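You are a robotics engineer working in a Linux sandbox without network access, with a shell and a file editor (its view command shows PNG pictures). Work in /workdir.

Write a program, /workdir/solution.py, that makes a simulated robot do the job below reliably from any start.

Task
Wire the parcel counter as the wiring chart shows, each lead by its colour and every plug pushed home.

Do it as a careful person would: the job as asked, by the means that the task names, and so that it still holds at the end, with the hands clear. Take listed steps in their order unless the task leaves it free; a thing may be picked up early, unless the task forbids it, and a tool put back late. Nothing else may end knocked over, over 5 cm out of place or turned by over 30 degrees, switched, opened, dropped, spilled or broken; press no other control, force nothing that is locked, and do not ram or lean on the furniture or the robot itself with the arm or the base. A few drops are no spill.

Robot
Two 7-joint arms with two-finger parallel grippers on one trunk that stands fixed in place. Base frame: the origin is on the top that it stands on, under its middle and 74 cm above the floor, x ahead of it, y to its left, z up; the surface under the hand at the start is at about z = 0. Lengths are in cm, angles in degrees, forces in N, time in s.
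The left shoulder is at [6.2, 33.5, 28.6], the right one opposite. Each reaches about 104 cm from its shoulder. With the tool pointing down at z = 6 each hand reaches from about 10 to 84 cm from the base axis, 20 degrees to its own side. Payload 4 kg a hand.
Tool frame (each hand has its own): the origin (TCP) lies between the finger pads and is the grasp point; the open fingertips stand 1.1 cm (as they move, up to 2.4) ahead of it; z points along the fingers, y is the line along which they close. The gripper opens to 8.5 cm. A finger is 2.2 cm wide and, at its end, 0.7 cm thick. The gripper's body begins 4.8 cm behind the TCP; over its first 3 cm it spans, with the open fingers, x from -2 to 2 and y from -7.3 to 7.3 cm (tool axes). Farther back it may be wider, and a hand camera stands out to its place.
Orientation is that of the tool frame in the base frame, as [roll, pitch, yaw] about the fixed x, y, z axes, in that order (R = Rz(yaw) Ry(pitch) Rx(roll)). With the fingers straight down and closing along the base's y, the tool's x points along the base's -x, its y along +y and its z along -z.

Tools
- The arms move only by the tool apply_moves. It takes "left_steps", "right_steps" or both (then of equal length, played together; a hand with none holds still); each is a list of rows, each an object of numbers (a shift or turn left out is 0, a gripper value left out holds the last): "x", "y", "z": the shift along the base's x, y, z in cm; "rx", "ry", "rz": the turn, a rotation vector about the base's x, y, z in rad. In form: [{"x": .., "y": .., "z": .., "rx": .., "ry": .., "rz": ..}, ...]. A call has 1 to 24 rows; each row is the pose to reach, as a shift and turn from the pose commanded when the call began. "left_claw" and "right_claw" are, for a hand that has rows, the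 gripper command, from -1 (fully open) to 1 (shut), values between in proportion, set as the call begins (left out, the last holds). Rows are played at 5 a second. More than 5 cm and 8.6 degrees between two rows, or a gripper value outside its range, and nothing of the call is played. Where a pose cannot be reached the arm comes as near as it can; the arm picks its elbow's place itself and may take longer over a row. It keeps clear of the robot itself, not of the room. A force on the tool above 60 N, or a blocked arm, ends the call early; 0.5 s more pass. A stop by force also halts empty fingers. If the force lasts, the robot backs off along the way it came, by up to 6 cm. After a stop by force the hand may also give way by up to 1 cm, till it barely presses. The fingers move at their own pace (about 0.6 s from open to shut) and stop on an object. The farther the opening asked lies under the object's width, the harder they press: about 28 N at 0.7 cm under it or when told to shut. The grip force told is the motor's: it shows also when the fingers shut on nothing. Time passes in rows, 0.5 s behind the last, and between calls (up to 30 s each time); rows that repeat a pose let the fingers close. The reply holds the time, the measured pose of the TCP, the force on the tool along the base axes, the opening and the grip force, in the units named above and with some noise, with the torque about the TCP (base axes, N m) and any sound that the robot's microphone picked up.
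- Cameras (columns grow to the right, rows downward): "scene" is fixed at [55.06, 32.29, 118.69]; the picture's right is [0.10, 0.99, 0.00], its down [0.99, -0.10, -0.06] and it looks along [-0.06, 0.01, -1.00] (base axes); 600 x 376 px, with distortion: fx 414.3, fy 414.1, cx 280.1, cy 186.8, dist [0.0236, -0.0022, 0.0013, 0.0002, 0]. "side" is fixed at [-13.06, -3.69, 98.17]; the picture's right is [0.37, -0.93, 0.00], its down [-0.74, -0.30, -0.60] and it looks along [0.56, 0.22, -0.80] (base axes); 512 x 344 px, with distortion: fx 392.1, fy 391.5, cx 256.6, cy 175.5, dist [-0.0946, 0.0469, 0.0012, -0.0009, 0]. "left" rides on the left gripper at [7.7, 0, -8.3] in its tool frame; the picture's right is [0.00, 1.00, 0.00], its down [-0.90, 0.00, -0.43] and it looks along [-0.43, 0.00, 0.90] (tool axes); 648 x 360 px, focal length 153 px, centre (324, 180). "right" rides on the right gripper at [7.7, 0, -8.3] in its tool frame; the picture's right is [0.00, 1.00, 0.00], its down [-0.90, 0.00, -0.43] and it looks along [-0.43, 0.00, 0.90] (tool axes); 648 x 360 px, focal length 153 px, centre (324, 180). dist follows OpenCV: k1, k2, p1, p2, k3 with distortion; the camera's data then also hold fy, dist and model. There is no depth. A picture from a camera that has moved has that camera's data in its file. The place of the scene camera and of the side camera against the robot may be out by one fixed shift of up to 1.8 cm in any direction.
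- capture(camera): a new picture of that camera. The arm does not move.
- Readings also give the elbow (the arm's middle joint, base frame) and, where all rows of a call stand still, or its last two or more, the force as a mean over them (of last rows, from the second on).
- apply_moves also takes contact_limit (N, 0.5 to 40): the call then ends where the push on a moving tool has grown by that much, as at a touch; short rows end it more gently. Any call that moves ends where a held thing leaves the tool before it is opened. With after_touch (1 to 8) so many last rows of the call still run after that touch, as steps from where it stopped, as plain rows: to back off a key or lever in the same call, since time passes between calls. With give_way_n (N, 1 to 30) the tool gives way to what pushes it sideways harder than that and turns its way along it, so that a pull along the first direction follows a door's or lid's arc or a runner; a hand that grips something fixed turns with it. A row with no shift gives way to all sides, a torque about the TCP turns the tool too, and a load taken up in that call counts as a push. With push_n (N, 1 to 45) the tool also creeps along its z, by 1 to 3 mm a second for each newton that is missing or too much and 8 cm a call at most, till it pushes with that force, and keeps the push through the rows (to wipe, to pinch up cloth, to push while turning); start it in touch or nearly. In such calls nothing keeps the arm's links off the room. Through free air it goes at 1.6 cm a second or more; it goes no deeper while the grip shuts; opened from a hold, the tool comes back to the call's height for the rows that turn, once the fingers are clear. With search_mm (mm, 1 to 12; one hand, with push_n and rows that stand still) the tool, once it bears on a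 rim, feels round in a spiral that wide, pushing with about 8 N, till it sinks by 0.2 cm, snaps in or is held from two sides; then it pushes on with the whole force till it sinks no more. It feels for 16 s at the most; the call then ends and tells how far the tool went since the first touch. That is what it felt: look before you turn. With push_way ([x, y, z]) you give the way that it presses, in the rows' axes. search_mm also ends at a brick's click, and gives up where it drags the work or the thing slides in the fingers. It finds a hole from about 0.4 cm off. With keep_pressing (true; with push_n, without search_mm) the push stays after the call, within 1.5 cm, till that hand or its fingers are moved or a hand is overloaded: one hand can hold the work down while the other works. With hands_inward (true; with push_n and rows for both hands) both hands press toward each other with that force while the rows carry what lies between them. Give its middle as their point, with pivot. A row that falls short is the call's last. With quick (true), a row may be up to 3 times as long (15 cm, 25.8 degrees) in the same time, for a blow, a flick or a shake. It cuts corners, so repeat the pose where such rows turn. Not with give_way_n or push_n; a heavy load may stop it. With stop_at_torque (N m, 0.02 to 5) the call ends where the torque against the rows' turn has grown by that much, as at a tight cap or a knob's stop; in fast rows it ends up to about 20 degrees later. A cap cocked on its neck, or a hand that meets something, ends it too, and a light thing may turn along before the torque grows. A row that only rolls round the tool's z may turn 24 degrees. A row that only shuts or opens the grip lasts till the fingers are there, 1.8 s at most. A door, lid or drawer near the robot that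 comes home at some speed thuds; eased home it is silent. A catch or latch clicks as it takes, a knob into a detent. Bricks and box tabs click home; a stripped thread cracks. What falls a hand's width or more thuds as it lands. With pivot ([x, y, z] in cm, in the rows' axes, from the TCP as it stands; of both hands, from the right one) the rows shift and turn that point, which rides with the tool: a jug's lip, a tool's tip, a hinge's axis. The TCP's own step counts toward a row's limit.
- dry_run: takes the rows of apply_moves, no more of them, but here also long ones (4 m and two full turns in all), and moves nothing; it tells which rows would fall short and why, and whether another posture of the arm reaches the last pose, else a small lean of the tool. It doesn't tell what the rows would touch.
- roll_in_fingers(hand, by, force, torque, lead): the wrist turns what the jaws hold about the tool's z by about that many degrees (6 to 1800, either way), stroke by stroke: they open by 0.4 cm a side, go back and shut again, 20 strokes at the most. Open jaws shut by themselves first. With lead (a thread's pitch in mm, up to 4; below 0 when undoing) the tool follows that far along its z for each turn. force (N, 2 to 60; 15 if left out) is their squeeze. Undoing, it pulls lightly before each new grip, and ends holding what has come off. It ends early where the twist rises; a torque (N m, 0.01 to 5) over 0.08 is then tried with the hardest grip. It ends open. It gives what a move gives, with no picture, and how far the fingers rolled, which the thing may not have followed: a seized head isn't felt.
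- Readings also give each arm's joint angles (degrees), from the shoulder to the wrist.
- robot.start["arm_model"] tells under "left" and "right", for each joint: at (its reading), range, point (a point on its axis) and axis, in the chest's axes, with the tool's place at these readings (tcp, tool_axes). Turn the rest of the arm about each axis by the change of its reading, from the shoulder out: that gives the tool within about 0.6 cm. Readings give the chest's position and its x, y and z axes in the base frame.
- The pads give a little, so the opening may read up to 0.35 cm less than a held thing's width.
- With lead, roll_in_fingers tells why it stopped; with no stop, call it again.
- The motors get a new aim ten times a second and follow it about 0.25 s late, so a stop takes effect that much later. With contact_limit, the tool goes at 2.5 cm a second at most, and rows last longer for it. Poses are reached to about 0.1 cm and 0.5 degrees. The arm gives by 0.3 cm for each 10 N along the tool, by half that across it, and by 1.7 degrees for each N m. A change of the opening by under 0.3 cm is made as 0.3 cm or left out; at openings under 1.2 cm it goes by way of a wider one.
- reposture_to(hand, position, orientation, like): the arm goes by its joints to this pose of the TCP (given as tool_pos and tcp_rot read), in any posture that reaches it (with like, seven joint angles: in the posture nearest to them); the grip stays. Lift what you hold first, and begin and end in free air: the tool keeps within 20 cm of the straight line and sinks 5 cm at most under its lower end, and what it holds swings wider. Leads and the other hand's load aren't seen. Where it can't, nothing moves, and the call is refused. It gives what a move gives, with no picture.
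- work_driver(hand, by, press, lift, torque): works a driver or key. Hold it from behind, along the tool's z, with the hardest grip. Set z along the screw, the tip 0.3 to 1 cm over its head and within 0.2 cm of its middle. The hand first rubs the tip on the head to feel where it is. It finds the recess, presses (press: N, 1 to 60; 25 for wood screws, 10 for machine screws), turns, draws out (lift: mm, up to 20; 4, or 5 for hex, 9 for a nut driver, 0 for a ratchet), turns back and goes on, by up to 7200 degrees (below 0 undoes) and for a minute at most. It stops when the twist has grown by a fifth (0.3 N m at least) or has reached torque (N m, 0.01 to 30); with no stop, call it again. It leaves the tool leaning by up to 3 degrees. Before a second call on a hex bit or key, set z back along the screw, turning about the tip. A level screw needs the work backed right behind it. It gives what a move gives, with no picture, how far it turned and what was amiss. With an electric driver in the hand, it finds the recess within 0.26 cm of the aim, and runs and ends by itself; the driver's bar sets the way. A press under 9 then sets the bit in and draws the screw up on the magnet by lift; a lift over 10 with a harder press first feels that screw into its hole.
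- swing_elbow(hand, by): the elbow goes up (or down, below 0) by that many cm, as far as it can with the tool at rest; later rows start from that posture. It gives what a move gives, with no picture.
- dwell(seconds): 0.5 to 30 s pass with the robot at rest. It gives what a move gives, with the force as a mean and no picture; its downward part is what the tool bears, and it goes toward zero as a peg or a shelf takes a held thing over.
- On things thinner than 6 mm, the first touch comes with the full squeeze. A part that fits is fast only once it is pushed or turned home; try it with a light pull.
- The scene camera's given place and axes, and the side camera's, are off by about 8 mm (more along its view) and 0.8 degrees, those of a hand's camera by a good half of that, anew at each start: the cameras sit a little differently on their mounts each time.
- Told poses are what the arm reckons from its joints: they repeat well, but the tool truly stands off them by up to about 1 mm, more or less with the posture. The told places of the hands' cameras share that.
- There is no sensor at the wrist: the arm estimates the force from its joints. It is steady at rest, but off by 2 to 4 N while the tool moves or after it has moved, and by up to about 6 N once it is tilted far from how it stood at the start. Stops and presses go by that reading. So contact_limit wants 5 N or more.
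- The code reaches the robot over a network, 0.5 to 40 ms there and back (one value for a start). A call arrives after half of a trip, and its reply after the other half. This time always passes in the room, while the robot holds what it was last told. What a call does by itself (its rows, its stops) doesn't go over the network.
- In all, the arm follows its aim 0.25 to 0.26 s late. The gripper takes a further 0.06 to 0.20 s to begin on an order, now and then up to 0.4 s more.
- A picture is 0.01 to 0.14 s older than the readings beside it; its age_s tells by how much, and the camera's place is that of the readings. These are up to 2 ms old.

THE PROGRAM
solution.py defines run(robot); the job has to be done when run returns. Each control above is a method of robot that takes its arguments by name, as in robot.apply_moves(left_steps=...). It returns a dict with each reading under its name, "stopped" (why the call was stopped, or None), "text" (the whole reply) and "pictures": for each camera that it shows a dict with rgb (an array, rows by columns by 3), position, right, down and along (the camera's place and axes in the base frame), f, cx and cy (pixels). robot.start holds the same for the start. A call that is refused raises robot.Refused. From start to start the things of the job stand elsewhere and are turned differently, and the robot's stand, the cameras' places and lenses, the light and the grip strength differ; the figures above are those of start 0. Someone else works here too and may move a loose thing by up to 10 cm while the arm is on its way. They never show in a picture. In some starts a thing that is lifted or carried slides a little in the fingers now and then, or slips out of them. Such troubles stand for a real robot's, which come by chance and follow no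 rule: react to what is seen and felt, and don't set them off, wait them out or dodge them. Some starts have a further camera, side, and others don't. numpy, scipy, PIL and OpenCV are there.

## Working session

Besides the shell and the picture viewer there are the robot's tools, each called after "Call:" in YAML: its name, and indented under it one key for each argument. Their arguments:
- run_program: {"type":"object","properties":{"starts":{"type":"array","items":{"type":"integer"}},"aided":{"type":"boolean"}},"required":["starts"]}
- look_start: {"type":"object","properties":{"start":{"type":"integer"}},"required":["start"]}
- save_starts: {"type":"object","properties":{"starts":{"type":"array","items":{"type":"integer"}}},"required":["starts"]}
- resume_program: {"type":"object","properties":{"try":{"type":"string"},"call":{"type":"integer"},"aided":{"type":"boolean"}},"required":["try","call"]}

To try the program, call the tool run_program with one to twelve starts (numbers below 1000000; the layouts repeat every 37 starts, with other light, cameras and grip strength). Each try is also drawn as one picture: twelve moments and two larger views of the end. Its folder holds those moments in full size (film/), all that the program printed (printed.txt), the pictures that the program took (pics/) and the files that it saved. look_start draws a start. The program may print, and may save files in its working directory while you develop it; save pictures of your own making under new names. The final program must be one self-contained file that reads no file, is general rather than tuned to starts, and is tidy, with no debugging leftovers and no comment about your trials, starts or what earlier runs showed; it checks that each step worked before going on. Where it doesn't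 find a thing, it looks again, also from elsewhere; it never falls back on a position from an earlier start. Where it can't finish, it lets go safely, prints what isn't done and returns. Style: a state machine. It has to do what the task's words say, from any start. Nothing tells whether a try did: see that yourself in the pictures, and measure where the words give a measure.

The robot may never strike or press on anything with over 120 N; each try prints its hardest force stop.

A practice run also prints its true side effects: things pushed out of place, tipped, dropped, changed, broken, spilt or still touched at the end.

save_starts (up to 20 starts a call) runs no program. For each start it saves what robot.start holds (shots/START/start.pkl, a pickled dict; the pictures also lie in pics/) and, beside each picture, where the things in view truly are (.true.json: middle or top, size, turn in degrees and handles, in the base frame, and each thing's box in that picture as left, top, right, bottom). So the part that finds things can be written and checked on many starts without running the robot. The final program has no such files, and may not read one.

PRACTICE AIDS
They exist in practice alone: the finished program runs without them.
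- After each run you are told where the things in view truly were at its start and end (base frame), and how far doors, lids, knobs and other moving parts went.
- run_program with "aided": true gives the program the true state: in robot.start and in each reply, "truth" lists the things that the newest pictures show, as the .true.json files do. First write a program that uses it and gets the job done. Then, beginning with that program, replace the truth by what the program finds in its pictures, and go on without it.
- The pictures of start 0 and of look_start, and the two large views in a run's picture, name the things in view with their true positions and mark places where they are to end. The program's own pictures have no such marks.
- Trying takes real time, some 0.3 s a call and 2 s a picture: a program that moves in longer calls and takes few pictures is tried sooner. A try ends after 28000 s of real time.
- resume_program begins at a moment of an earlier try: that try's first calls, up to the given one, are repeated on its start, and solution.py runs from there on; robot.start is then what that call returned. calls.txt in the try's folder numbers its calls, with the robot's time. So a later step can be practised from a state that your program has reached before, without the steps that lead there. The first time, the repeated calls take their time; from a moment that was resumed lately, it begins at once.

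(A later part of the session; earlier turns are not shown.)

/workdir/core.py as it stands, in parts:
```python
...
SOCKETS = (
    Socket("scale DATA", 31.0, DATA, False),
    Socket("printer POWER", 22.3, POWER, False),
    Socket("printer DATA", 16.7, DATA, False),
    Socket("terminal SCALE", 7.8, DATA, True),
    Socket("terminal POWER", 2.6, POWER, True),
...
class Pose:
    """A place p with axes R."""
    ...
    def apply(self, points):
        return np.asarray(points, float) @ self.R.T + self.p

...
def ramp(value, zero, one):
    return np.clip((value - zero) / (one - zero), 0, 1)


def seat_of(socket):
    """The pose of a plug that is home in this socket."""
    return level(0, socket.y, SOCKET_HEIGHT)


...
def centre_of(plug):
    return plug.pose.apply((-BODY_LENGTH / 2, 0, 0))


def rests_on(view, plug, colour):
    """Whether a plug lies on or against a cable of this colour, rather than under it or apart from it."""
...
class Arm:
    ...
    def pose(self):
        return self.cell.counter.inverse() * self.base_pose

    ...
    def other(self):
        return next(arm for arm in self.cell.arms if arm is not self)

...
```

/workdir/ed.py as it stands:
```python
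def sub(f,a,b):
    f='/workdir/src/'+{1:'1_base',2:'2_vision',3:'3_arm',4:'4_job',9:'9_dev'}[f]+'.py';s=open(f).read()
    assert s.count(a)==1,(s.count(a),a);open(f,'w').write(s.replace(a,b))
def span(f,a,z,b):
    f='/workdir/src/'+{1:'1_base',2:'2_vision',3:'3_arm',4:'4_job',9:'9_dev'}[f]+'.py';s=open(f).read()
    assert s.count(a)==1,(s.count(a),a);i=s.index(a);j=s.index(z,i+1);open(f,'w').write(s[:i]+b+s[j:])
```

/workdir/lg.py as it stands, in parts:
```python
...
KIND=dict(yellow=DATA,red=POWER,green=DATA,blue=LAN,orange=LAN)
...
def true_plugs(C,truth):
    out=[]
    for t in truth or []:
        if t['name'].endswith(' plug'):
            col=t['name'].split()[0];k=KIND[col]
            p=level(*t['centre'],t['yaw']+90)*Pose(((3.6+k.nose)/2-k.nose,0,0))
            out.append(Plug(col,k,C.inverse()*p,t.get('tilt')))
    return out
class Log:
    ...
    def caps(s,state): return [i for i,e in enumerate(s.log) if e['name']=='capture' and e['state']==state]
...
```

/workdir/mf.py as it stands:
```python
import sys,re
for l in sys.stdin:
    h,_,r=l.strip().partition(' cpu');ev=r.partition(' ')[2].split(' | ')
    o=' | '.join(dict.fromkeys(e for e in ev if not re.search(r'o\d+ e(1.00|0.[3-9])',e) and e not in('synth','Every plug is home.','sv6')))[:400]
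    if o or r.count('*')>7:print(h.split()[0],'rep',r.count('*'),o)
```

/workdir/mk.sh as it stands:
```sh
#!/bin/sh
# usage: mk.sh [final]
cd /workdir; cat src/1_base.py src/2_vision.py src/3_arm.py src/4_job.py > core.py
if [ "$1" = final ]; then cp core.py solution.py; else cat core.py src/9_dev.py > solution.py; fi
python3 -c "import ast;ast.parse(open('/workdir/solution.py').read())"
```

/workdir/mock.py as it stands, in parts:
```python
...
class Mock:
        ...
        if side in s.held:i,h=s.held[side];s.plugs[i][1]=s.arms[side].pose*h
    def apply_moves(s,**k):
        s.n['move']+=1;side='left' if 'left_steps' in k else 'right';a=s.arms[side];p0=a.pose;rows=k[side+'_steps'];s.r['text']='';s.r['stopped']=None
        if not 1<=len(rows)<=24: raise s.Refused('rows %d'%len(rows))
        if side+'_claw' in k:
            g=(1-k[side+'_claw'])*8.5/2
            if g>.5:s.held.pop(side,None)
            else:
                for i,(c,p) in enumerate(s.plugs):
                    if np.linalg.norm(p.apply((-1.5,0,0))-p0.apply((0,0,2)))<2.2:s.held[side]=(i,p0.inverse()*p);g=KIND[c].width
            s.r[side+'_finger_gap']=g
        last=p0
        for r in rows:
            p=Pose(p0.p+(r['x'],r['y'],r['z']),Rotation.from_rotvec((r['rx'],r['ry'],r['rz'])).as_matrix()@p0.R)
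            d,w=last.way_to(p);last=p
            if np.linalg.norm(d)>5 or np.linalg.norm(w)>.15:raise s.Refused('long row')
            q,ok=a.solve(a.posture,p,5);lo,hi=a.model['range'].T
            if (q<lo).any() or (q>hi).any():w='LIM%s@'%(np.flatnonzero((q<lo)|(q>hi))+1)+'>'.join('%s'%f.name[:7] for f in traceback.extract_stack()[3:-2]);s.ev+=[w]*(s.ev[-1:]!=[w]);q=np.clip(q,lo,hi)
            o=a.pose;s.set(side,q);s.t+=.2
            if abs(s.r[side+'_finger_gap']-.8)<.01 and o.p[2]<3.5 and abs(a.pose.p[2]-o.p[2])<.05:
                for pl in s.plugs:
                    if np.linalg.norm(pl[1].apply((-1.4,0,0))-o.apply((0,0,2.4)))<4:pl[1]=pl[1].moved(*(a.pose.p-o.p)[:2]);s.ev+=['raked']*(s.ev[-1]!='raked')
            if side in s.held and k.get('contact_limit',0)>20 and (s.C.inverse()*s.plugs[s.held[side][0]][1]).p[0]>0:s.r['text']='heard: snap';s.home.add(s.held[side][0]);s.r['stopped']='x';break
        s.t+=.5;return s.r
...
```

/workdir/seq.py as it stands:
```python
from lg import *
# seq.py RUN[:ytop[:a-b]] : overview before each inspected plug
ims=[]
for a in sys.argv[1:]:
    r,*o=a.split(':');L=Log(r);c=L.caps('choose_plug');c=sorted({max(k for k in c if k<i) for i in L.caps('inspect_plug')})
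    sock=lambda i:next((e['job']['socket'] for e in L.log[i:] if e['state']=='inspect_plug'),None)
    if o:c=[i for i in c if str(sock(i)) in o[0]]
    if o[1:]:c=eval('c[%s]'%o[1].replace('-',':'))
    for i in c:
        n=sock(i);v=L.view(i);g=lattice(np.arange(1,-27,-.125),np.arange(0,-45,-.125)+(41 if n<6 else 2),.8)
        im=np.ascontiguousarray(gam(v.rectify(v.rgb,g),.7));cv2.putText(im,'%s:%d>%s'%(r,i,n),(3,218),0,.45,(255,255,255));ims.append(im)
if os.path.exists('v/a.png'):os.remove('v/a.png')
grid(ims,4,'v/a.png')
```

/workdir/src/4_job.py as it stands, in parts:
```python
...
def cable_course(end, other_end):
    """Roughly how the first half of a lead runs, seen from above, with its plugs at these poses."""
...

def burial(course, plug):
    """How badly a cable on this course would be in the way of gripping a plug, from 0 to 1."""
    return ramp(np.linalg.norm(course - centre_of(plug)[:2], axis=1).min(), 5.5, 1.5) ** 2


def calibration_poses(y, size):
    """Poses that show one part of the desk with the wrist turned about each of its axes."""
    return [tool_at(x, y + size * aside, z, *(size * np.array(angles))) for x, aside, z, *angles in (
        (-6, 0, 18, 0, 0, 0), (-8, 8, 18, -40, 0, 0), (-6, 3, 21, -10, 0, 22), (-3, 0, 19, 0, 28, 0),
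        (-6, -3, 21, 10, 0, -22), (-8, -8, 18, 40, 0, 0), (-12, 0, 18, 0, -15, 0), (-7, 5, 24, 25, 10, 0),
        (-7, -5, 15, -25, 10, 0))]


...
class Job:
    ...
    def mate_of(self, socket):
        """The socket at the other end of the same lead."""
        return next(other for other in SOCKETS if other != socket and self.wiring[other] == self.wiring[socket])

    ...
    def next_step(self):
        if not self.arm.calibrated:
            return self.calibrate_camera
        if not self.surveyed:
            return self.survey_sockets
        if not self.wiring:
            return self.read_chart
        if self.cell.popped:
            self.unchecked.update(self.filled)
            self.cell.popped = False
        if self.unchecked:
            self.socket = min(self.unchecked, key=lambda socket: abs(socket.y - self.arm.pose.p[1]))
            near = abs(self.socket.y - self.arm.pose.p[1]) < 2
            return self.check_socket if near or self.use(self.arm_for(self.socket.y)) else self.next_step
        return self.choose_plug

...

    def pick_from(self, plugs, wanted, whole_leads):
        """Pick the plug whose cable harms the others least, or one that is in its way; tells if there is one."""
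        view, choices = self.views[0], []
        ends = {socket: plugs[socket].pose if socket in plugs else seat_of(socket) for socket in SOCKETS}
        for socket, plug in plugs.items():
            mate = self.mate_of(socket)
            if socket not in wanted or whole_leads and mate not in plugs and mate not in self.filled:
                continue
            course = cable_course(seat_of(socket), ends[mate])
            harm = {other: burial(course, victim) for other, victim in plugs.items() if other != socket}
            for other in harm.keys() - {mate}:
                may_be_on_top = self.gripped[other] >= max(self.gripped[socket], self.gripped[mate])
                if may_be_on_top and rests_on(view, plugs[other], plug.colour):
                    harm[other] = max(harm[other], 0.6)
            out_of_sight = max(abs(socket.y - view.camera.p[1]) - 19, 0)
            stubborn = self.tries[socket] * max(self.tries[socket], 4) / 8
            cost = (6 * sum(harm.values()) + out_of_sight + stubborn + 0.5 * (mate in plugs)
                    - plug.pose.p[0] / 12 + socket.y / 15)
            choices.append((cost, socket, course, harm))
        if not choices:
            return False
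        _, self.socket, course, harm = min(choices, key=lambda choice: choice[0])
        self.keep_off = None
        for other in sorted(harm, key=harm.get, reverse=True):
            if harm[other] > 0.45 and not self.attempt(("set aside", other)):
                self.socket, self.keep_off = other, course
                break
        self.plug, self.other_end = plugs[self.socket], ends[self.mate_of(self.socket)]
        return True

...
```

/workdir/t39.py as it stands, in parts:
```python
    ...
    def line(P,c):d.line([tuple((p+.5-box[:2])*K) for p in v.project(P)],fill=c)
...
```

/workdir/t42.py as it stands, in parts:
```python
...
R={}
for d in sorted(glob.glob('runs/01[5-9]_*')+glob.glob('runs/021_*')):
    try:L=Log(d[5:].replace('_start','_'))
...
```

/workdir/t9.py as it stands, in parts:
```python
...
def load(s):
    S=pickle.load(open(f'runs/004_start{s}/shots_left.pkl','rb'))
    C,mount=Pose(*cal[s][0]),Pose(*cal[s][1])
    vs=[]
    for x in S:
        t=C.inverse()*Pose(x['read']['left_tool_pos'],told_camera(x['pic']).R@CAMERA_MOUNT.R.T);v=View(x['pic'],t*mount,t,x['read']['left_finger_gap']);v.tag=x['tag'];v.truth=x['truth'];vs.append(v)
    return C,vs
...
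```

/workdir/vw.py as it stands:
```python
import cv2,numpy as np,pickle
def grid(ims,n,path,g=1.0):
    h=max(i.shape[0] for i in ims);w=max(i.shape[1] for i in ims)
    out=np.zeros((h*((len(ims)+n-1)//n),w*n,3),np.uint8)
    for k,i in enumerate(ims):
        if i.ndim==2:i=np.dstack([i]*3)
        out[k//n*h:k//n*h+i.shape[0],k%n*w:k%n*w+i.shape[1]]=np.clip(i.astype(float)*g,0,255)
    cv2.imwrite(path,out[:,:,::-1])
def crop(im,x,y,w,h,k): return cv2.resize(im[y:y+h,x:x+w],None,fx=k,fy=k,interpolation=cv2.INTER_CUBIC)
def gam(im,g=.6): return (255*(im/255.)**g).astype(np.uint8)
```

Call:
run_program:
  starts: [1131,2011,1128,2090,1143,1113,1134,2034]
  aided: true

```text
start 1131: the program ran to its end; ended at 397 s after 314 calls; force stops 0; side effects: none; picture: runs/027_start1131/film.png
truly, at the start (base frame, cm): yellow lead middle [53.8, 61.0, 0.4]; yellow plug middle [63.0, 56.3, 0.6], turned -131.0 degrees; yellow plug middle [60.3, 51.9, 0.6], turned -133.0 degrees; red lead middle [49.0, 50.6, 0.3]; red plug middle [56.5, 42.8, 0.7], turned -152.0 degrees; red plug middle [51.6, 40.0, 0.7], turned -152.0 degrees; green lead middle [39.2, 38.9, 0.3]; green plug middle [49.2, 34.6, 0.6], turned -128.0 degrees; green plug middle [45.7, 30.2, 0.6], turned -128.0 degrees; blue lead middle [25.9, 22.5, 0.3]; blue plug middle [33.9, 15.0, 0.7], turned -148.0 degrees; blue plug middle [29.2, 12.0, 0.7], turned -148.0 degrees; orange lead middle [14.1, 14.0, 0.3]; orange plug middle [21.1, 5.5, 0.7], turned -156.0 degrees; orange plug middle [15.9, 3.2, 0.7], turned -156.0 degrees
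truly, at the end (base frame, cm): yellow lead middle [57.2, 42.1, 1.5]; yellow plug middle [72.3, 43.7, 3.0], turned -135.0 degrees; yellow plug middle [55.8, 27.3, 3.0], turned -135.0 degrees; red lead middle [52.2, 37.7, 1.4]; red plug middle [66.1, 37.6, 3.0], turned -135.0 degrees; red plug middle [52.2, 23.6, 3.0], turned -135.0 degrees; green lead middle [48.1, 33.7, 1.3]; green plug middle [62.1, 33.6, 3.0], turned -135.0 degrees; green plug middle [48.5, 20.0, 3.0], turned -135.0 degrees; blue lead middle [34.3, 20.5, 1.3]; blue plug middle [44.9, 16.1, 3.0], turned -135.0 degrees; blue plug middle [38.2, 9.4, 3.0], turned -135.0 degrees; orange lead middle [22.8, 8.9, 1.3]; orange plug middle [33.7, 4.9, 3.0], turned -135.0 degrees; orange plug middle [26.4, -2.4, 3.0], turned -135.0 degrees
1 notes; [314] Every plug is home. (811 s real)

start 2011: the program ran to its end; ended at 437 s after 351 calls; force stops 0; side effects: none; picture: runs/027_start2011/film.png
truly, at the start (base frame, cm): yellow lead middle [60.5, 61.7, 0.3]; yellow plug middle [70.5, 57.4, 0.6], turned -129.0 degrees; yellow plug middle [67.0, 53.0, 0.6], turned -129.0 degrees; red lead middle [55.6, 48.3, 0.3]; red plug middle [65.3, 43.5, 0.7], turned -131.0 degrees; red plug middle [61.6, 39.3, 0.7], turned -131.0 degrees; green lead middle [39.3, 31.4, 0.3]; green plug middle [46.6, 26.5, 0.6], turned -105.0 degrees; green plug middle [45.2, 21.1, 0.6], turned -105.0 degrees; blue lead middle [25.1, 27.3, 0.4]; blue plug middle [36.1, 27.0, 0.7], turned -107.0 degrees; blue plug middle [34.5, 21.7, 0.7], turned -107.0 degrees; orange lead middle [18.4, 21.1, 0.3]; orange plug middle [27.0, 14.3, 0.7], turned -141.0 degrees; orange plug middle [22.6, 11.0, 0.7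], turned -143.0 degrees
truly, at the end (base frame, cm): yellow lead middle [60.7, 45.7, 1.6]; yellow plug middle [75.8, 47.3, 3.0], turned -135.0 degrees; yellow plug middle [59.4, 30.9, 3.0], turned -135.0 degrees; red lead middle [55.6, 41.0, 1.2]; red plug middle [69.6, 41.1, 3.0], turned -135.0 degrees; red plug middle [55.7, 27.2, 3.0], turned -135.0 degrees; green lead middle [53.7, 38.9, 1.5]; green plug middle [65.7, 37.2, 3.0], turned -135.0 degrees; green plug middle [52.0, 23.5, 3.0], turned -135.0 degrees; blue lead middle [36.7, 22.4, 1.3]; blue plug middle [48.5, 19.7, 2.9], turned -135.0 degrees; blue plug middle [41.8, 13.0, 3.0], turned -135.0 degrees; orange lead middle [26.9, 12.9, 1.3]; orange plug middle [37.2, 8.5, 3.0], turned -135.0 degrees; orange plug middle [30.0, 1.2, 3.0], turned -135.0 degrees
2 notes; [351] Every plug is home. (959 s real)

start 1128: the program ran to its end; ended at 407 s after 354 calls; force stops 0; side effects: none; picture: runs/027_start1128/film.png
truly, at the start (base frame, cm): yellow lead middle [54.5, 51.6, 0.4]; yellow plug middle [59.8, 42.1, 0.6], turned -166.0 degrees; yellow plug middle [54.4, 40.7, 0.6], turned -166.0 degrees; red lead middle [51.5, 43.0, 0.3]; red plug middle [59.2, 35.3, 0.7], turned -150.0 degrees; red plug middle [54.3, 32.5, 0.7], turned -150.0 degrees; green lead middle [35.2, 31.0, 0.3]; green plug middle [45.4, 27.3, 0.6], turned -125.0 degrees; green plug middle [42.2, 22.7, 0.6], turned -125.0 degrees; blue lead middle [16.5, 14.3, 0.3]; blue plug middle [27.4, 15.0, 0.7], turned -101.0 degrees; blue plug middle [26.4, 9.5, 0.7], turned -101.0 degrees; orange lead middle [9.2, 12.4, 0.4]; orange plug middle [15.6, 3.4, 0.7], turned -160.0 degrees; orange plug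 middle [10.4, 1.5, 0.7], turned -160.0 degrees
truly, at the end (base frame, cm): yellow lead middle [50.2, 35.1, 1.4]; yellow plug middle [65.2, 36.7, 3.0], turned -135.0 degrees; yellow plug middle [48.8, 20.3, 3.0], turned -136.0 degrees; red lead middle [45.0, 30.5, 1.3]; red plug middle [59.0, 30.5, 3.0], turned -135.0 degrees; red plug middle [45.1, 16.6, 3.0], turned -135.0 degrees; green lead middle [41.2, 26.7, 1.3]; green plug middle [55.1, 26.6, 3.0], turned -135.0 degrees; green plug middle [41.4, 12.9, 3.0], turned -135.0 degrees; blue lead middle [26.9, 13.0, 1.3]; blue plug middle [37.9, 9.1, 3.0], turned -135.0 degrees; blue plug middle [31.1, 2.4, 3.0], turned -135.0 degrees; orange lead middle [15.3, 1.5, 1.3]; orange plug middle [26.6, -2.2, 3.0], turned -135.0 degrees; orange plug middle [19.3, -9.4, 3.0], turned -135.0 degrees
2 notes; [354] Every plug is home. (909 s real)

start 2090: the program ran to its end; ended at 413 s after 327 calls; force stops 0; side effects: none; picture: runs/027_start2090/film.png
truly, at the start (base frame, cm): yellow lead middle [54.5, 51.6, 0.4]; yellow plug middle [59.8, 42.1, 0.6], turned -166.0 degrees; yellow plug middle [54.4, 40.7, 0.6], turned -166.0 degrees; red lead middle [51.5, 43.0, 0.3]; red plug middle [59.2, 35.3, 0.7], turned -150.0 degrees; red plug middle [54.3, 32.5, 0.7], turned -150.0 degrees; green lead middle [35.2, 31.0, 0.3]; green plug middle [45.4, 27.3, 0.6], turned -125.0 degrees; green plug middle [42.2, 22.7, 0.6], turned -125.0 degrees; blue lead middle [16.5, 14.3, 0.3]; blue plug middle [27.4, 15.0, 0.7], turned -101.0 degrees; blue plug middle [26.4, 9.5, 0.7], turned -101.0 degrees; orange lead middle [9.2, 12.4, 0.4]; orange plug middle [15.6, 3.4, 0.7], turned -160.0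 degrees
truly, at the end (base frame, cm): yellow lead middle [50.1, 35.1, 1.4]; yellow plug middle [65.2, 36.7, 3.0], turned -135.0 degrees; yellow plug middle [48.8, 20.3, 3.0], turned -135.0 degrees; red lead middle [44.9, 30.4, 1.3]; red plug middle [59.0, 30.5, 3.0], turned -135.0 degrees; red plug middle [45.1, 16.6, 3.0], turned -135.0 degrees; green lead middle [41.2, 26.7, 1.2]; green plug middle [55.0, 26.6, 3.0], turned -134.0 degrees; green plug middle [41.4, 12.9, 3.0], turned -136.0 degrees; blue lead middle [26.9, 13.0, 1.3]; blue plug middle [37.9, 9.1, 3.0], turned -135.0 degrees; blue plug middle [31.2, 2.4, 3.0], turned -135.0 degrees; orange lead middle [15.3, 1.5, 1.3]; orange plug middle [26.6, -2.1, 3.0], turned -135.0 degrees; orange plug middle [19.3, -9.5, 3.0], turned -135.0 degrees
2 notes; [327] Every plug is home. (936 s real)

start 1143: the program ran to its end; ended at 328 s after 299 calls; force stops 0; side effects: none; picture: runs/027_start1143/film.png
truly, at the start (base frame, cm): yellow lead middle [66.8, 70.5, 0.3]; yellow plug middle [73.3, 61.8, 0.6], turned -158.0 degrees; yellow plug middle [68.1, 59.8, 0.6], turned -158.0 degrees; red lead middle [50.6, 55.5, 0.3]; red plug middle [58.8, 48.4, 0.7], turned -146.0 degrees; red plug middle [54.2, 45.3, 0.7], turned -146.0 degrees; green lead middle [45.8, 45.1, 0.3]; green plug middle [53.3, 36.6, 0.6], turned -164.0 degrees; green plug middle [47.9, 35.1, 0.6], turned -164.0 degrees; blue lead middle [32.3, 24.9, 0.3]; blue plug middle [40.4, 17.5, 0.7], turned -147.0 degrees; blue plug middle [35.7, 14.5, 0.7], turned -147.0 degrees; orange lead middle [18.7, 18.9, 0.3]; orange plug middle [27.6, 12.5, 0.7], turned -140.0 degrees; orange plug middle [23.3,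 8.9, 0.7], turned -140.0 degrees
truly, at the end (base frame, cm): yellow lead middle [63.6, 48.2, 1.5]; yellow plug middle [79.3, 50.8, 3.0], turned -135.0 degrees; yellow plug middle [62.9, 34.4, 3.0], turned -135.0 degrees; red lead middle [61.1, 46.0, 1.3]; red plug middle [73.2, 44.6, 3.0], turned -135.0 degrees; red plug middle [59.2, 30.7, 3.0], turned -135.0 degrees; green lead middle [54.6, 40.0, 1.4]; green plug middle [69.2, 40.7, 3.0], turned -135.0 degrees; green plug middle [55.6, 27.1, 3.0], turned -135.0 degrees; blue lead middle [41.4, 27.5, 1.3]; blue plug middle [52.0, 23.2, 3.0], turned -135.0 degrees; blue plug middle [45.3, 16.5, 3.0], turned -135.0 degrees; orange lead middle [29.8, 16.0, 1.3]; orange plug middle [40.8, 12.0, 3.0], turned -135.0 degrees; orange plug middle [33.5, 4.7, 3.0], turned -135.0 degrees
2 notes; [299] Every plug is home. (781 s real)

start 1113: the program ran to its end; ended at 470 s after 388 calls; force stops 0; side effects: none; picture: runs/027_start1113/film.png
truly, at the start (base frame, cm): yellow lead middle [67.3, 67.7, 0.3]; yellow plug middle [76.3, 61.8, 0.6], turned -138.0 degrees; yellow plug middle [72.2, 58.1, 0.6], turned -138.0 degrees; red lead middle [57.5, 52.0, 0.3]; red plug middle [67.4, 47.7, 0.7], turned -128.0 degrees; red plug middle [63.9, 43.3, 0.7], turned -128.0 degrees; green lead middle [40.0, 36.0, 0.3]; green plug middle [50.6, 34.0, 0.6], turned -116.0 degrees; green plug middle [48.2, 28.9, 0.6], turned -116.0 degrees; blue lead middle [28.7, 22.6, 0.3]; blue plug middle [40.0, 20.1, 0.7], turned -114.0 degrees; blue plug middle [37.7, 15.0, 0.7], turned -114.0 degrees; orange lead middle [20.2, 26.7, 0.3]; orange plug middle [29.5, 20.8, 0.7], turned -137.0 degrees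; orange plug middle [25.4, 17.0, 0.7], turned -137.0 degrees
truly, at the end (base frame, cm): yellow lead middle [64.0, 49.0, 1.4]; yellow plug middle [79.3, 50.8, 3.0], turned -135.0 degrees; yellow plug middle [62.9, 34.4, 3.0], turned -135.0 degrees; red lead middle [59.2, 44.6, 1.2]; red plug middle [73.2, 44.6, 3.0], turned -135.0 degrees; red plug middle [59.2, 30.7, 3.0], turned -135.0 degrees; green lead middle [56.1, 41.7, 1.4]; green plug middle [69.2, 40.7, 3.0], turned -135.0 degrees; green plug middle [55.6, 27.1, 3.0], turned -135.0 degrees; blue lead middle [40.9, 27.9, 1.4]; blue plug middle [52.0, 23.2, 3.0], turned -135.0 degrees; blue plug middle [45.3, 16.5, 3.0], turned -135.0 degrees; orange lead middle [29.7, 15.8, 1.3]; orange plug middle [40.8, 12.0, 3.0], turned -135.0 degrees; orange plug middle [33.5, 4.7, 3.0], turned -135.0 degrees
8 notes; [388] Every plug is home. (1123 s real)

start 1134: the program ran to its end; ended at 464 s after 436 calls; force stops 0; side effects: none; picture: runs/027_start1134/film.png
truly, at the start (base frame, cm): yellow lead middle [57.1, 53.5, 0.4]; yellow plug middle [67.8, 53.7, 0.6], turned -106.0 degrees; yellow plug middle [66.5, 47.9, 0.7], turned -104.0 degrees; red lead middle [55.3, 52.0, 0.4]; red plug middle [62.3, 43.7, 0.7], turned -156.0 degrees; red plug middle [57.1, 41.4, 0.7], turned -155.0 degrees; green lead middle [44.5, 38.9, 0.3]; green plug middle [53.1, 32.3, 0.6], turned -142.0 degrees; green plug middle [48.7, 28.9, 0.6], turned -142.0 degrees; blue lead middle [29.5, 30.0, 0.3]; blue plug middle [35.7, 20.9, 0.7], turned -160.0 degrees; blue plug middle [30.5, 19.0, 0.7], turned -160.0 degrees; orange lead middle [21.7, 19.0, 0.3]; orange plug middle [27.9, 9.9,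 0.7], turned -161.0 degrees; orange plug middle [22.6, 8.0, 0.7], turned -161.0 degrees
truly, at the end (base frame, cm): yellow lead middle [59.8, 44.8, 1.5]; yellow plug middle [75.8, 47.3, 3.0], turned -135.0 degrees; yellow plug middle [59.4, 30.9, 3.0], turned -136.0 degrees; red lead middle [57.4, 42.4, 1.4]; red plug middle [69.6, 41.1, 3.0], turned -135.0 degrees; red plug middle [55.7, 27.2, 3.0], turned -135.0 degrees; green lead middle [51.2, 36.6, 1.2]; green plug middle [65.7, 37.2, 3.0], turned -135.0 degrees; green plug middle [52.0, 23.5, 3.0], turned -135.0 degrees; blue lead middle [37.8, 24.0, 1.3]; blue plug middle [48.5, 19.7, 3.0], turned -135.0 degrees; blue plug middle [41.7, 13.0, 3.0], turned -135.0 degrees; orange lead middle [25.9, 12.1, 1.3]; orange plug middle [37.2, 8.5, 3.0], turned -135.0 degrees; orange plug middle [29.9, 1.2, 3.0], turned -135.0 degrees
10 notes; [436] Every plug is home. (1130 s real)

start 2034: the program ran to its end; ended at 349 s after 309 calls; force stops 0; side effects: none; picture: runs/027_start2034/film.png
truly, at the start (base frame, cm): yellow lead middle [26.5, 27.0, 0.4]; yellow plug middle [33.2, 35.7, 0.6], turned -53.0 degrees; yellow plug middle [36.5, 31.1, 0.6], turned -56.0 degrees; red lead middle [26.0, 21.5, 0.3]; red plug middle [36.3, 25.3, 0.7], turned -83.0 degrees; red plug middle [36.6, 19.8, 0.7], turned -84.0 degrees; green lead middle [23.3, 4.0, 0.3]; green plug middle [33.7, 7.1, 0.6], turned -88.0 degrees; green plug middle [33.8, 1.5, 0.6], turned -88.0 degrees; blue lead middle [24.7, -22.1, 0.3]; blue plug middle [33.7, -15.7, 0.7], turned -69.0 degrees; blue plug middle [35.7, -20.9, 0.7], turned -69.0 degrees; orange lead middle [22.1, -35.3, 0.3]; orange plug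 middle [30.7, -28.3, 0.7], turned -66.0 degrees; orange plug middle [33.0, -33.5, 0.7], turned -66.0 degrees
truly, at the end (base frame, cm): yellow lead middle [31.7, 21.8, 2.1]; yellow plug middle [40.1, 32.0, 3.0], turned -90.0 degrees; yellow plug middle [40.1, 8.8, 3.0], turned -91.0 degrees; red lead middle [30.5, 12.4, 1.4]; red plug middle [40.2, 23.3, 3.0], turned -90.0 degrees; red plug middle [40.2, 3.6, 3.0], turned -90.0 degrees; green lead middle [32.4, 9.2, 1.7]; green plug middle [40.1, 17.7, 3.0], turned -90.0 degrees; green plug middle [40.1, -1.6, 3.0], turned -90.0 degrees; blue lead middle [29.8, -11.2, 1.3]; blue plug middle [40.4, -6.8, 3.0], turned -90.0 degrees; blue plug middle [40.3, -16.3, 3.0], turned -90.0 degrees; orange lead middle [29.8, -28.1, 1.3]; orange plug middle [40.3, -22.7, 3.0], turned -90.0 degrees; orange plug middle [40.3, -33.0, 3.0], turned -90.0 degrees
1 notes; [309] Every plug is home. (814 s real)
```

```bash
cd /workdir; for n in 1113 1134 2011 1128 2090 1143; do python3 lg.py 027_$n; done; cat fin.py; python3 fin.py 027; ls runs/027_start1128/film
```

```text
== 027_1113
[80] ~shift_plug 7 aside
[148] ~shift_plug 5 aside
[269] grip_plug: stopped in row 9 (left hand): the force on the tool changed by as much as was asked; the commanded pose now lies on the
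[282] ~shift_plug 5 
[325,332] No snap at scale DATA.
[334] ~shift_plug 0 
[388] Every plug is home.
== 027_1134
[133] grip_plug: stopped in row 9 (left hand): the force on the tool changed by as much as was asked; the commanded pose now lies on the
[270] ~shift_plug 4 aside
[295,311] The plug of terminal SCALE is not home.
[304,320] No snap at terminal SCALE.
[332] The plug of scale DATA is not home.
[390] No snap at terminal POWER.
[396] The plug of terminal POWER is not home.
[436] Every plug is home.
== 027_2011
[194] ~shift_plug 2 aside
[351] Every plug is home.
== 027_1128
[69] ~rake_plug 9 
[354] Every plug is home.
== 027_2090
[84] ~rake_plug 9 
[327] Every plug is home.
== 027_1143
[186] ~shift_plug 4 aside
[299] Every plug is home.
from lg import *
R=[d.split('/')[1].replace('start','') for p in sys.argv[1:] for d in sorted(glob.glob('runs/%s*'%p))]
for r in R:
    L=Log(r);C=Pose(*L.log[-1]['job']['counter']);last={}
    for e in L.log:
        for p in true_plugs(C,e.get('reply',{}).get('truth')):
            for s,S in enumerate(SOCKETS):
                if p.colour==WIRING[s] and np.linalg.norm(p.pose.apply((-1.3,0,0))-seat_of(S).apply((-1.3,0,0)))<1.5:last[s]=(e['i'],p.pose.apply((-1.3,0,0))-seat_of(S).apply((-1.3,0,0)),p.pose.heading,p.fit)
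    odd=[(s,)+last[s] if s in last else (s,'none') for s in range(10) if s not in last or abs(last[s][1]).max()>.16 or abs(last[s][2])>2 or abs(last[s][3]-90)>2]
    d={}
    for n in L.notes[:-1]:a,b=n.split(' ',1);d.setdefault(b[:90] if 'File' not in b else b,[]).append(a.strip('[]'))
    print('==',r,odd,'; '.join('[%s] %s'%(','.join(v[:6]),k) for k,v in d.items()))
== 027_1113 [] [80] ~shift_plug 7 aside; [148] ~shift_plug 5 aside; [269] grip_plug: stopped in row 9 (left hand): the force on the tool changed by as much as was a; [282] ~shift_plug 5 ; [325,332] No snap at scale DATA.; [334] ~shift_plug 0 
== 027_1128 [] [69] ~rake_plug 9 
== 027_1131 [] 
== 027_1134 [] [133] grip_plug: stopped in row 9 (left hand): the force on the tool changed by as much as was a; [270] ~shift_plug 4 aside; [295,311] The plug of terminal SCALE is not home.; [304,320] No snap at terminal SCALE.; [332] The plug of scale DATA is not home.; [390] No snap at terminal POWER.; [396] The plug of terminal POWER is not home.
== 027_1143 [] [186] ~shift_plug 4 aside
== 027_2011 [] [194] ~shift_plug 2 aside
== 027_2034 [] 
== 027_2090 [] [84] ~rake_plug 9 
00_0s.png
01_22s.png
02_41s.png
03_67s.png
04_94s.png
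05_121s.png
06_145s.png
07_182s.png
08_231s.png
09_288s.png
10_338s.png
11_407s.png
```

View /workdir/runs/027_start1128/film.png

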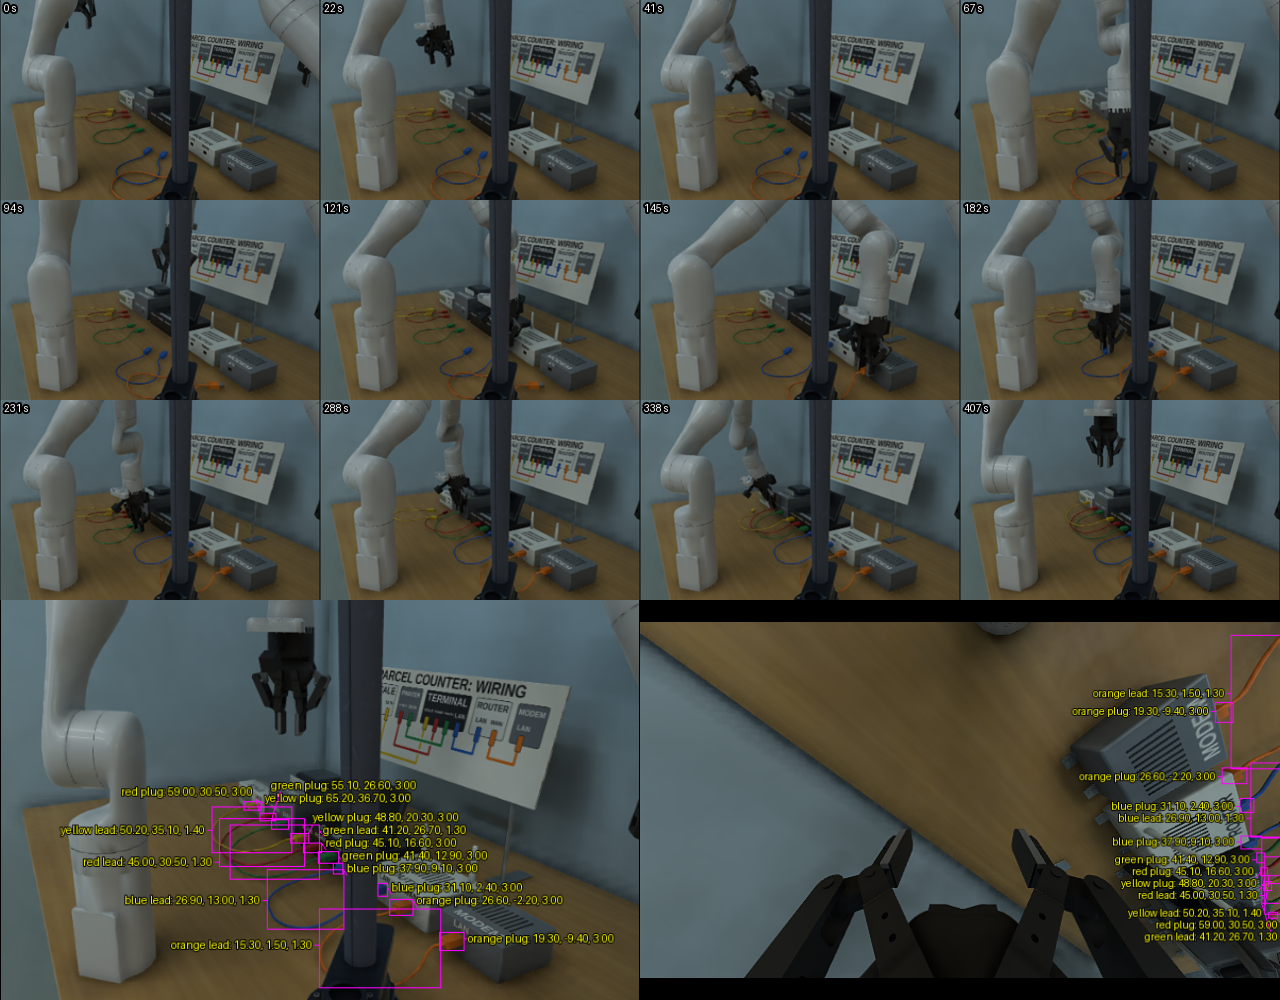

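```bash
cd /workdir && python3 - <<'E'
import pickle
for n,a,b in((1134,170,400),(1113,255,350)):
    L=pickle.load(open(f'runs/027_start{n}/log.pkl','rb'))
    print(' '.join('%d:%s%s'%(i,e['state'][:3],e['job']['socket']) for i,e in enumerate(L['log']) if e['name']=='capture' and a<i<b))
E
python3 lg.py 027_1134 262 280;python3 lg.py 027_1113 314 336; python3 seq.py 027_1134:012345 027_1113:012345:4-
```

```text
172:che5 175:cho5 182:ins3 194:gri3 196:aim3 202:che3 205:cho3 208:ins1 213:gri1 215:aim1 222:che1 225:cho1 234:ins0 249:gri0 251:aim0 258:che0 261:cho0 264:ins4 276:che5 279:che6 282:che7 285:che8 288:che9 291:che3 294:che3 300:gri3 307:che3 310:che3 316:gri3 322:che3 325:che1 328:che0 331:che0 335:cho0 338:ins0 343:gri0 345:aim0 352:che0 355:cho0 358:ins2 363:gri2 365:aim2 372:che2 375:cho2 378:ins4 383:gri4 385:aim4 392:che4 395:che4
259:che2 262:cho2 265:ins5 273:cho5 276:ins5 288:cho5 291:ins5 296:gri5 298:aim5 305:che5 308:cho5 313:ins0 319:gri0 321:aim0 327:aim0 340:cho0 343:ins0 348:gri0
263 l inspect_plug 4 apply {'left_steps': 5, 'left_claw': 0.48} [-10.52  13.62   8.  ] h-19 F [ 2. -0.  1.] 2.17   
264 l inspect_plug 4 captu {}
266 l plan_grip 4 apply {'left_steps': 2} [-10.62  13.66   6.6 ] h-19 F [-1.  0. -2.] 2.17   
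267 l grip_plug 4 apply {'left_steps': 8, 'contact_limit': 9} [-10.59  13.72   2.63] h-19 F [-0. -0.  0.] 2.17   
268 l grip_plug 4 apply {'left_steps': 4, 'left_claw': 0.69} [-10.6   13.72   2.62] h-19 F [ 2.  1. -1.] 1.29   
269 l grip_plug 4 apply {'left_steps': 4, 'left_claw': 1.0} [-10.61  13.73   2.63] h-19 F [ 0. -1. -1.] 1.29   
270 l shift_plug 4 apply {'left_steps': 12} [-12.23   0.62   7.5 ] h0 F [-0. -0.  0.] 1.29   ['heard: pop']
271 l lay_down 4 apply {'left_steps': 8, 'contact_limit': 6} [-12.18   0.5    2.85] h-0 F [ 1. -1.  2.] 1.29   
272 l let_go 4 apply {'left_steps': 4, 'left_claw': 0.48} [-12.13   0.5    2.87] h-0 F [ 1. -1. -1.] 2.2   
273 l let_go 4 apply {'left_steps': 6} [-12.27   0.52   8.4 ] h0 F [ 2.  0. -2.] 2.2   
275 l check_socket 5 apply {'left_steps': 5, 'left_claw': 0.36} [-1.83 -2.62 10.5 ] h0 F [-1.  1. -1.] 2.7   
276 l check_socket 5 captu {}
278 l check_socket 6 apply {'left_steps': 3, 'left_claw': 0.41} [-1.85 -7.84 10.51] h0 F [-0. -1. -0.] 2.39   
279 l check_socket 6 captu {}
316 l plan_grip 0 apply {'left_steps': 2} [-11.54  33.18   6.83] h79 F [-0. -3.  0.] 2.66   
317 l grip_plug 0 apply {'left_steps': 8, 'contact_limit': 9} [-11.58  33.26   2.81] h79 F [-0. -2.  2.] 2.66   
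318 l grip_plug 0 apply {'left_steps': 4, 'left_claw': 1.0} [-11.62  33.29   2.83] h79 F [ 0. -1.  2.] 1.8   
319 l grip_plug 0 captu {}
320 l carry_plug 0 apply {'left_steps': 19} [-4.94 30.99  4.89] h0 F [-2. -1.  3.] 1.8   
321 l aim_plug 0 captu {}
322 l aim_plug 0 apply {'left_steps': 4} [-3.97 31.02  5.04] h0 F [-2. -1.  0.] 1.8   
323 l push_plug 0 apply {'left_steps': 14, 'contact_limit': 29.63} [-3.82 31.1   5.02] h0 F [-10.  -3.   2.] 1.8   
324 l push_plug 0 apply {'left_steps': 7, 'contact_limit': 17.9} [-3.79 31.19  4.95] h0 F [-25.  -9.   7.] 1.8   
325 l draw_back 0 apply {'left_steps': 2} [-3.9  31.25  4.97] h0 F [ 1. -0. -1.] 1.8   
326 l draw_back 0 apply {'left_steps': 6, 'contact_limit': 10} [-5.05 31.03  4.75] h-0 F [-0. -1.  2.] 1.8   
327 l aim_plug 0 captu {}
328 l aim_plug 0 apply {'left_steps': 4} [-4.06 31.01  5.01] h-0 F [-2. -2.  2.] 1.8   
329 l feel_for_socket 0 apply {'left_steps': 4, 'push_n': 8, 'search_mm': 4} [-3.57 30.99  4.72] h1 F [-2.  0.  3.] 1.8 stopped in row 4 (left hand): it sank and bears again, or is held from two sides; the commanded pose is now the measured one  
330 l push_plug 0 apply {'left_steps': 8, 'contact_limit': 30.0} [-3.59 31.08  4.59] h-0 F [-8. -2.  1.] 1.8   
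331 l push_plug 0 apply {'left_steps': 7, 'contact_limit': 22.22} [-3.55 31.1   4.63] h-0 F [-23. -10.   7.] 1.8   
332 l draw_back 0 apply {'left_steps': 2} [-3.59 31.09  4.63] h0 F [-2. -1.  2.] 1.8   
333 l draw_back 0 apply {'left_steps': 7, 'contact_limit': 10} [-4.87 31.    4.79] h-0 F [-1. -1.  0.] 1.8   
334 l shift_plug 0 apply {'left_steps': 8} [-10.15  27.     7.62] h0 F [-2. -0.  1.] 1.8   
335 l lay_down 0 apply {'left_steps': 9, 'contact_limit': 6} [-10.13  27.04   2.82] h-0 F [-1.  0.  3.] 1.8   
```

View /workdir/v/a.png

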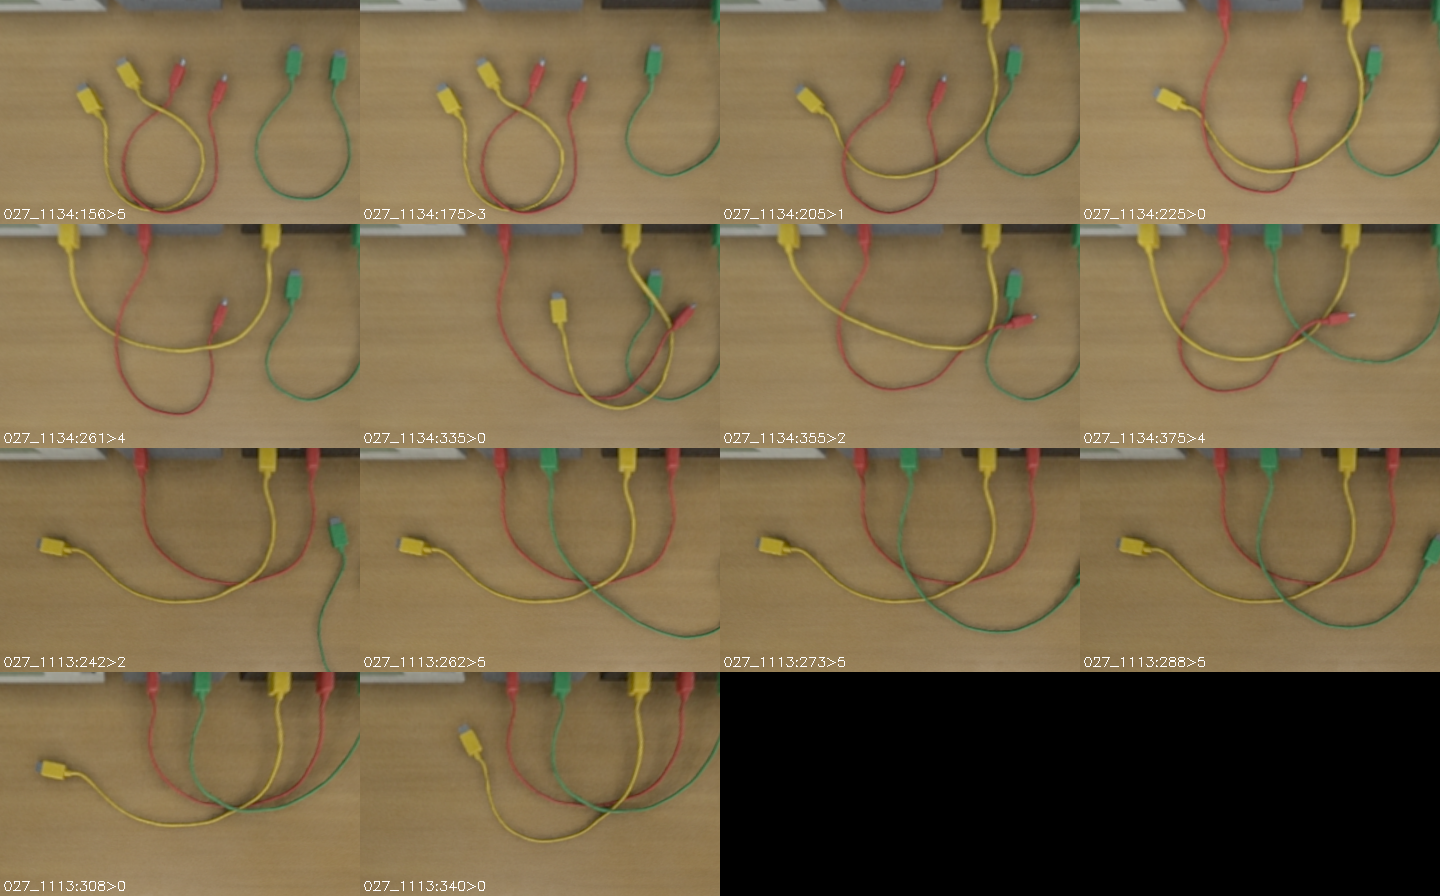

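```bash
cd /workdir && cat > t44.py <<'E'
from lg import *
def meet(a,b):return np.linalg.norm(a[:,None,:2]-b[:,:2],axis=2).min()<.8
for d in sorted(glob.glob('runs/01[5-9]_*')+glob.glob('runs/02[17-9]_*')+glob.glob('runs/03*')):
    try:L=Log(d[5:].replace('_start','_'))
    except Exception as e:continue
    c=L.caps('choose_plug');out=[];order=''
    for a,b in zip(c,c[1:]+[len(L.log)-1]):
        F=L.log[a]['job']['filled'];new=set(L.log[b]['job']['filled'])-set(F)
        if len(new)!=1:continue
        n=new.pop();order+=str(n);C=Pose(*L.log[a]['job']['counter']);TP=true_plugs(C,L.log[a]['reply'].get('truth'));ends={k:seat_of(SOCKETS[k]) for k in range(10)};loose=[]
        mate=lambda n:[k for k in range(10) if WIRING[k]==WIRING[n] and k!=n][0]
        for col in KIND:
            T=sorted([p.pose for p in TP if p.colour==col and p.pose.p[2]<2],key=lambda p:-p.p[1]);free=[k for k in range(10) if WIRING[k]==col and k not in F]
            if len(T)==len(free):ends.update(zip(free,T));loose+=free
        K=cable_course(seat_of(SOCKETS[n]),ends[mate(n)])
        for o in loose:
            if WIRING[o]!=WIRING[n] and meet(K,cable_course(ends[o],ends[mate(o)])) and meet(K,np.linspace(ends[o].apply((-1.4,0,0)),(-4,SOCKETS[o].y,0),40)):out.append('%d>%d'%(n,o))
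    pops=[e['i'] for e in L.log if 'heard: pop' in e.get('reply',{}).get('text','') and e['name']=='apply_moves']
    print(d[5:].replace('start',''),order,*out,'| pop'*len(pops),*{'!%d'%[s.name for s in SOCKETS].index(n.split('plug of ')[1].split(' is')[0]) for n in L.notes if 'not home' in n})
E
python3 t44.py
```

```text
015_38  
016_78 8976512430 
016_80 8596741230 
016_82 6785941230  !7 !1 !2
016_84 9843765012 
016_85 6789513024 3>4  !7 !4
016_86 9876523104 
016_87 9874653021 
016_90 8976541230 
016_91 9678512430  !2
017_100 8976512430 
017_101 8976542130 
017_102 8976512043  !3
017_104 987465032 
017_106 8956241307 2>1  !7
017_109 9678502431 2>1 
017_92 8796542301  !1
017_95 6789541230 
017_96 8976514230 
017_99 6789541230 
019_0 8976501243 
019_104 9874612530 
019_106 89567284130 2>1 | pop !8 !9
019_109 96785023412 2>1 3>4 | pop !1 !2
019_23 9867541230 
019_34 9876152430 
019_5 8976542130 
019_92 8796542310 
021_1113 9847631250 
021_1128 786524310 
021_1131 695742310 
021_1134 98675310024 | pop !3 !7 !0
021_1143 6789153024  !0 !4
027_1113 9846731250 
027_1128 7986542310 
027_1131 6789541230 
027_1134 98675310024 | pop !3 !0 !4
027_1143 6789153024 3>4 
027_2011 9874563120 
027_2034 9678542310 
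027_2090 9876542310 
```

```bash
cd /workdir && sed -i 's/K=cable_course(seat_of(SOCKETS\[n\]),ends\[mate(n)\])/K=np.vstack([cable_course(seat_of(SOCKETS[n]),ends[mate(n)]),cable_course(ends[mate(n)],seat_of(SOCKETS[n]))])/; s/meet(K,cable_course(ends\[o\],ends\[mate(o)\]))/meet(K,np.vstack([ends[o].apply((-2,0,0)),cable_course(ends[o],ends[mate(o)])]))/' t44.py; python3 t44.py | grep -e '>' -e '!'
```

```text
Traceback (most recent call last):
  File "/workdir/t44.py", line 17, in <module>
    if WIRING[o]!=WIRING[n] and meet(K,np.vstack([ends[o].apply((-2,0,0)),cable_course(ends[o],ends[mate(o)])])) and meet(K,np.linspace(ends[o].apply((-1.4,0,0)),(-4,SOCKETS[o].y,0),40)):out.append('%d>%d'%(n,o))
                                       ~~~~~~~~~^^^^^^^^^^^^^^^^^^^^^^^^^^^^^^^^^^^^^^^^^^^^^^^^^^^^^^^^^^^^^^^
ValueError: all the input array dimensions except for the concatenation axis must match exactly, but along dimension 1, the array at index 0 has size 3 and the array at index 1 has size 2
```

```bash
cd /workdir && sed -i 's/ends\[o\].apply((-2,0,0))/ends[o].apply((-2,0,0))[:2]/' t44.py; python3 t44.py | grep -e '>' -e '!'
```

```text
016_82 6785941230  !7 !1 !2
016_85 6789513024 3>4 0>4  !7 !4
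016_91 9678512430  !2
017_102 8976512043  !3
017_106 8956241307 2>1  !7
017_109 9678502431 2>1 
017_92 8796542301 4>3  !1
019_106 89567284130 2>1 | pop !8 !9
019_109 96785023412 2>1 3>4 | pop !1 !2
019_92 8796542310 4>3 
021_1113 9847631250 1>2 
021_1128 786524310 4>3 
021_1134 98675310024 3>4 0>4 | pop !3 !0 !7
021_1143 6789153024  !0 !4
027_1113 9846731250 8>7 
027_1128 7986542310 4>3 
027_1134 98675310024 3>4 0>4 | pop !3 !0 !4
027_1143 6789153024 3>4 0>4 
027_2090 9876542310 4>3 
```

```bash
cd /workdir && cat > e1.py <<'E'
from ed import *
span(4,'def burial(course, plug):','def calibration_poses(','''def gap_between(line, other_line):
    """How near two lines of points come to each other, seen from above."""
    return np.linalg.norm(line[:, None, :2] - other_line[:, :2], axis=2).min()


''')
span(4,'    def pick_from(self','            out_of_sight =','''    def harm(self, socket, other, victim, ends):
        """How much wiring a socket now would hinder the victim, the loose plug of another: from 0 to 1."""
        mate = self.mate_of(socket)
        course = cable_course(seat_of(socket), ends[mate])
        buried = ramp(gap_between(course, centre_of(victim)[None]), 5.5, 1.5) ** 2
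        if other == mate:
            return buried
        may_be_on_top = self.gripped[other] >= max(self.gripped[socket], self.gripped[mate])
        dragged = may_be_on_top and rests_on(self.views[0], victim, self.wiring[socket])
        lead = np.vstack([course, cable_course(ends[mate], seat_of(socket))])
        goes_under = gap_between(lead, cable_course(victim.pose, ends[self.mate_of(other)])) < 0.8
        carried_over = gap_between(lead, np.linspace(centre_of(victim), (-4, other.y, 0), 40)) < 0.8
        tautness = ramp(abs(socket.y - mate.y), 15, 26)    # a taut lead that is hooked pulls its plugs out
        return max(buried, 0.6 * dragged, tautness * (goes_under and carried_over))

    def pick_from(self, plugs, wanted, whole_leads):
        """Pick the plug whose cable harms the others least, or one that is in its way; tells if there is one."""
        view, choices = self.views[0], []
        ends = {socket: plugs[socket].pose if socket in plugs else seat_of(socket) for socket in SOCKETS}
        for socket, plug in plugs.items():
            mate = self.mate_of(socket)
            if socket not in wanted or whole_leads and mate not in plugs and mate not in self.filled:
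                continue
            harm = {other: self.harm(socket, other, victim, ends) for other, victim in plugs.items() if other != socket}
''')
sub(4,'choices.append((cost, socket, course, harm))','choices.append((cost, socket, cable_course(seat_of(socket), ends[mate]), harm))')
E
python3 e1.py; ./mk.sh; (timeout 560 python3 mock.py $(seq 0 2 36) > m1.txt & timeout 560 python3 mock.py $(seq 1 2 36) > m2.txt; wait); cat m1.txt m2.txt | grep -v ROUGH| python3 mf.py | grep -v 'sv5$'
```

```text
18 rep 7 raked
20 rep 3 sv5 | L:go_ove0 o5 e0.09
30 rep 6 sv5 | L:go_ove0 o1 e0.16
34 rep 5 L:go_ove0 o3 e0.11
5 rep 10 
19 rep 4 sv5 | raked
23 rep 7 sv5 | raked
33 rep 5 sv5 | raked
35 rep 2 sv5 | L:go_ove0 o1 e0.26
```

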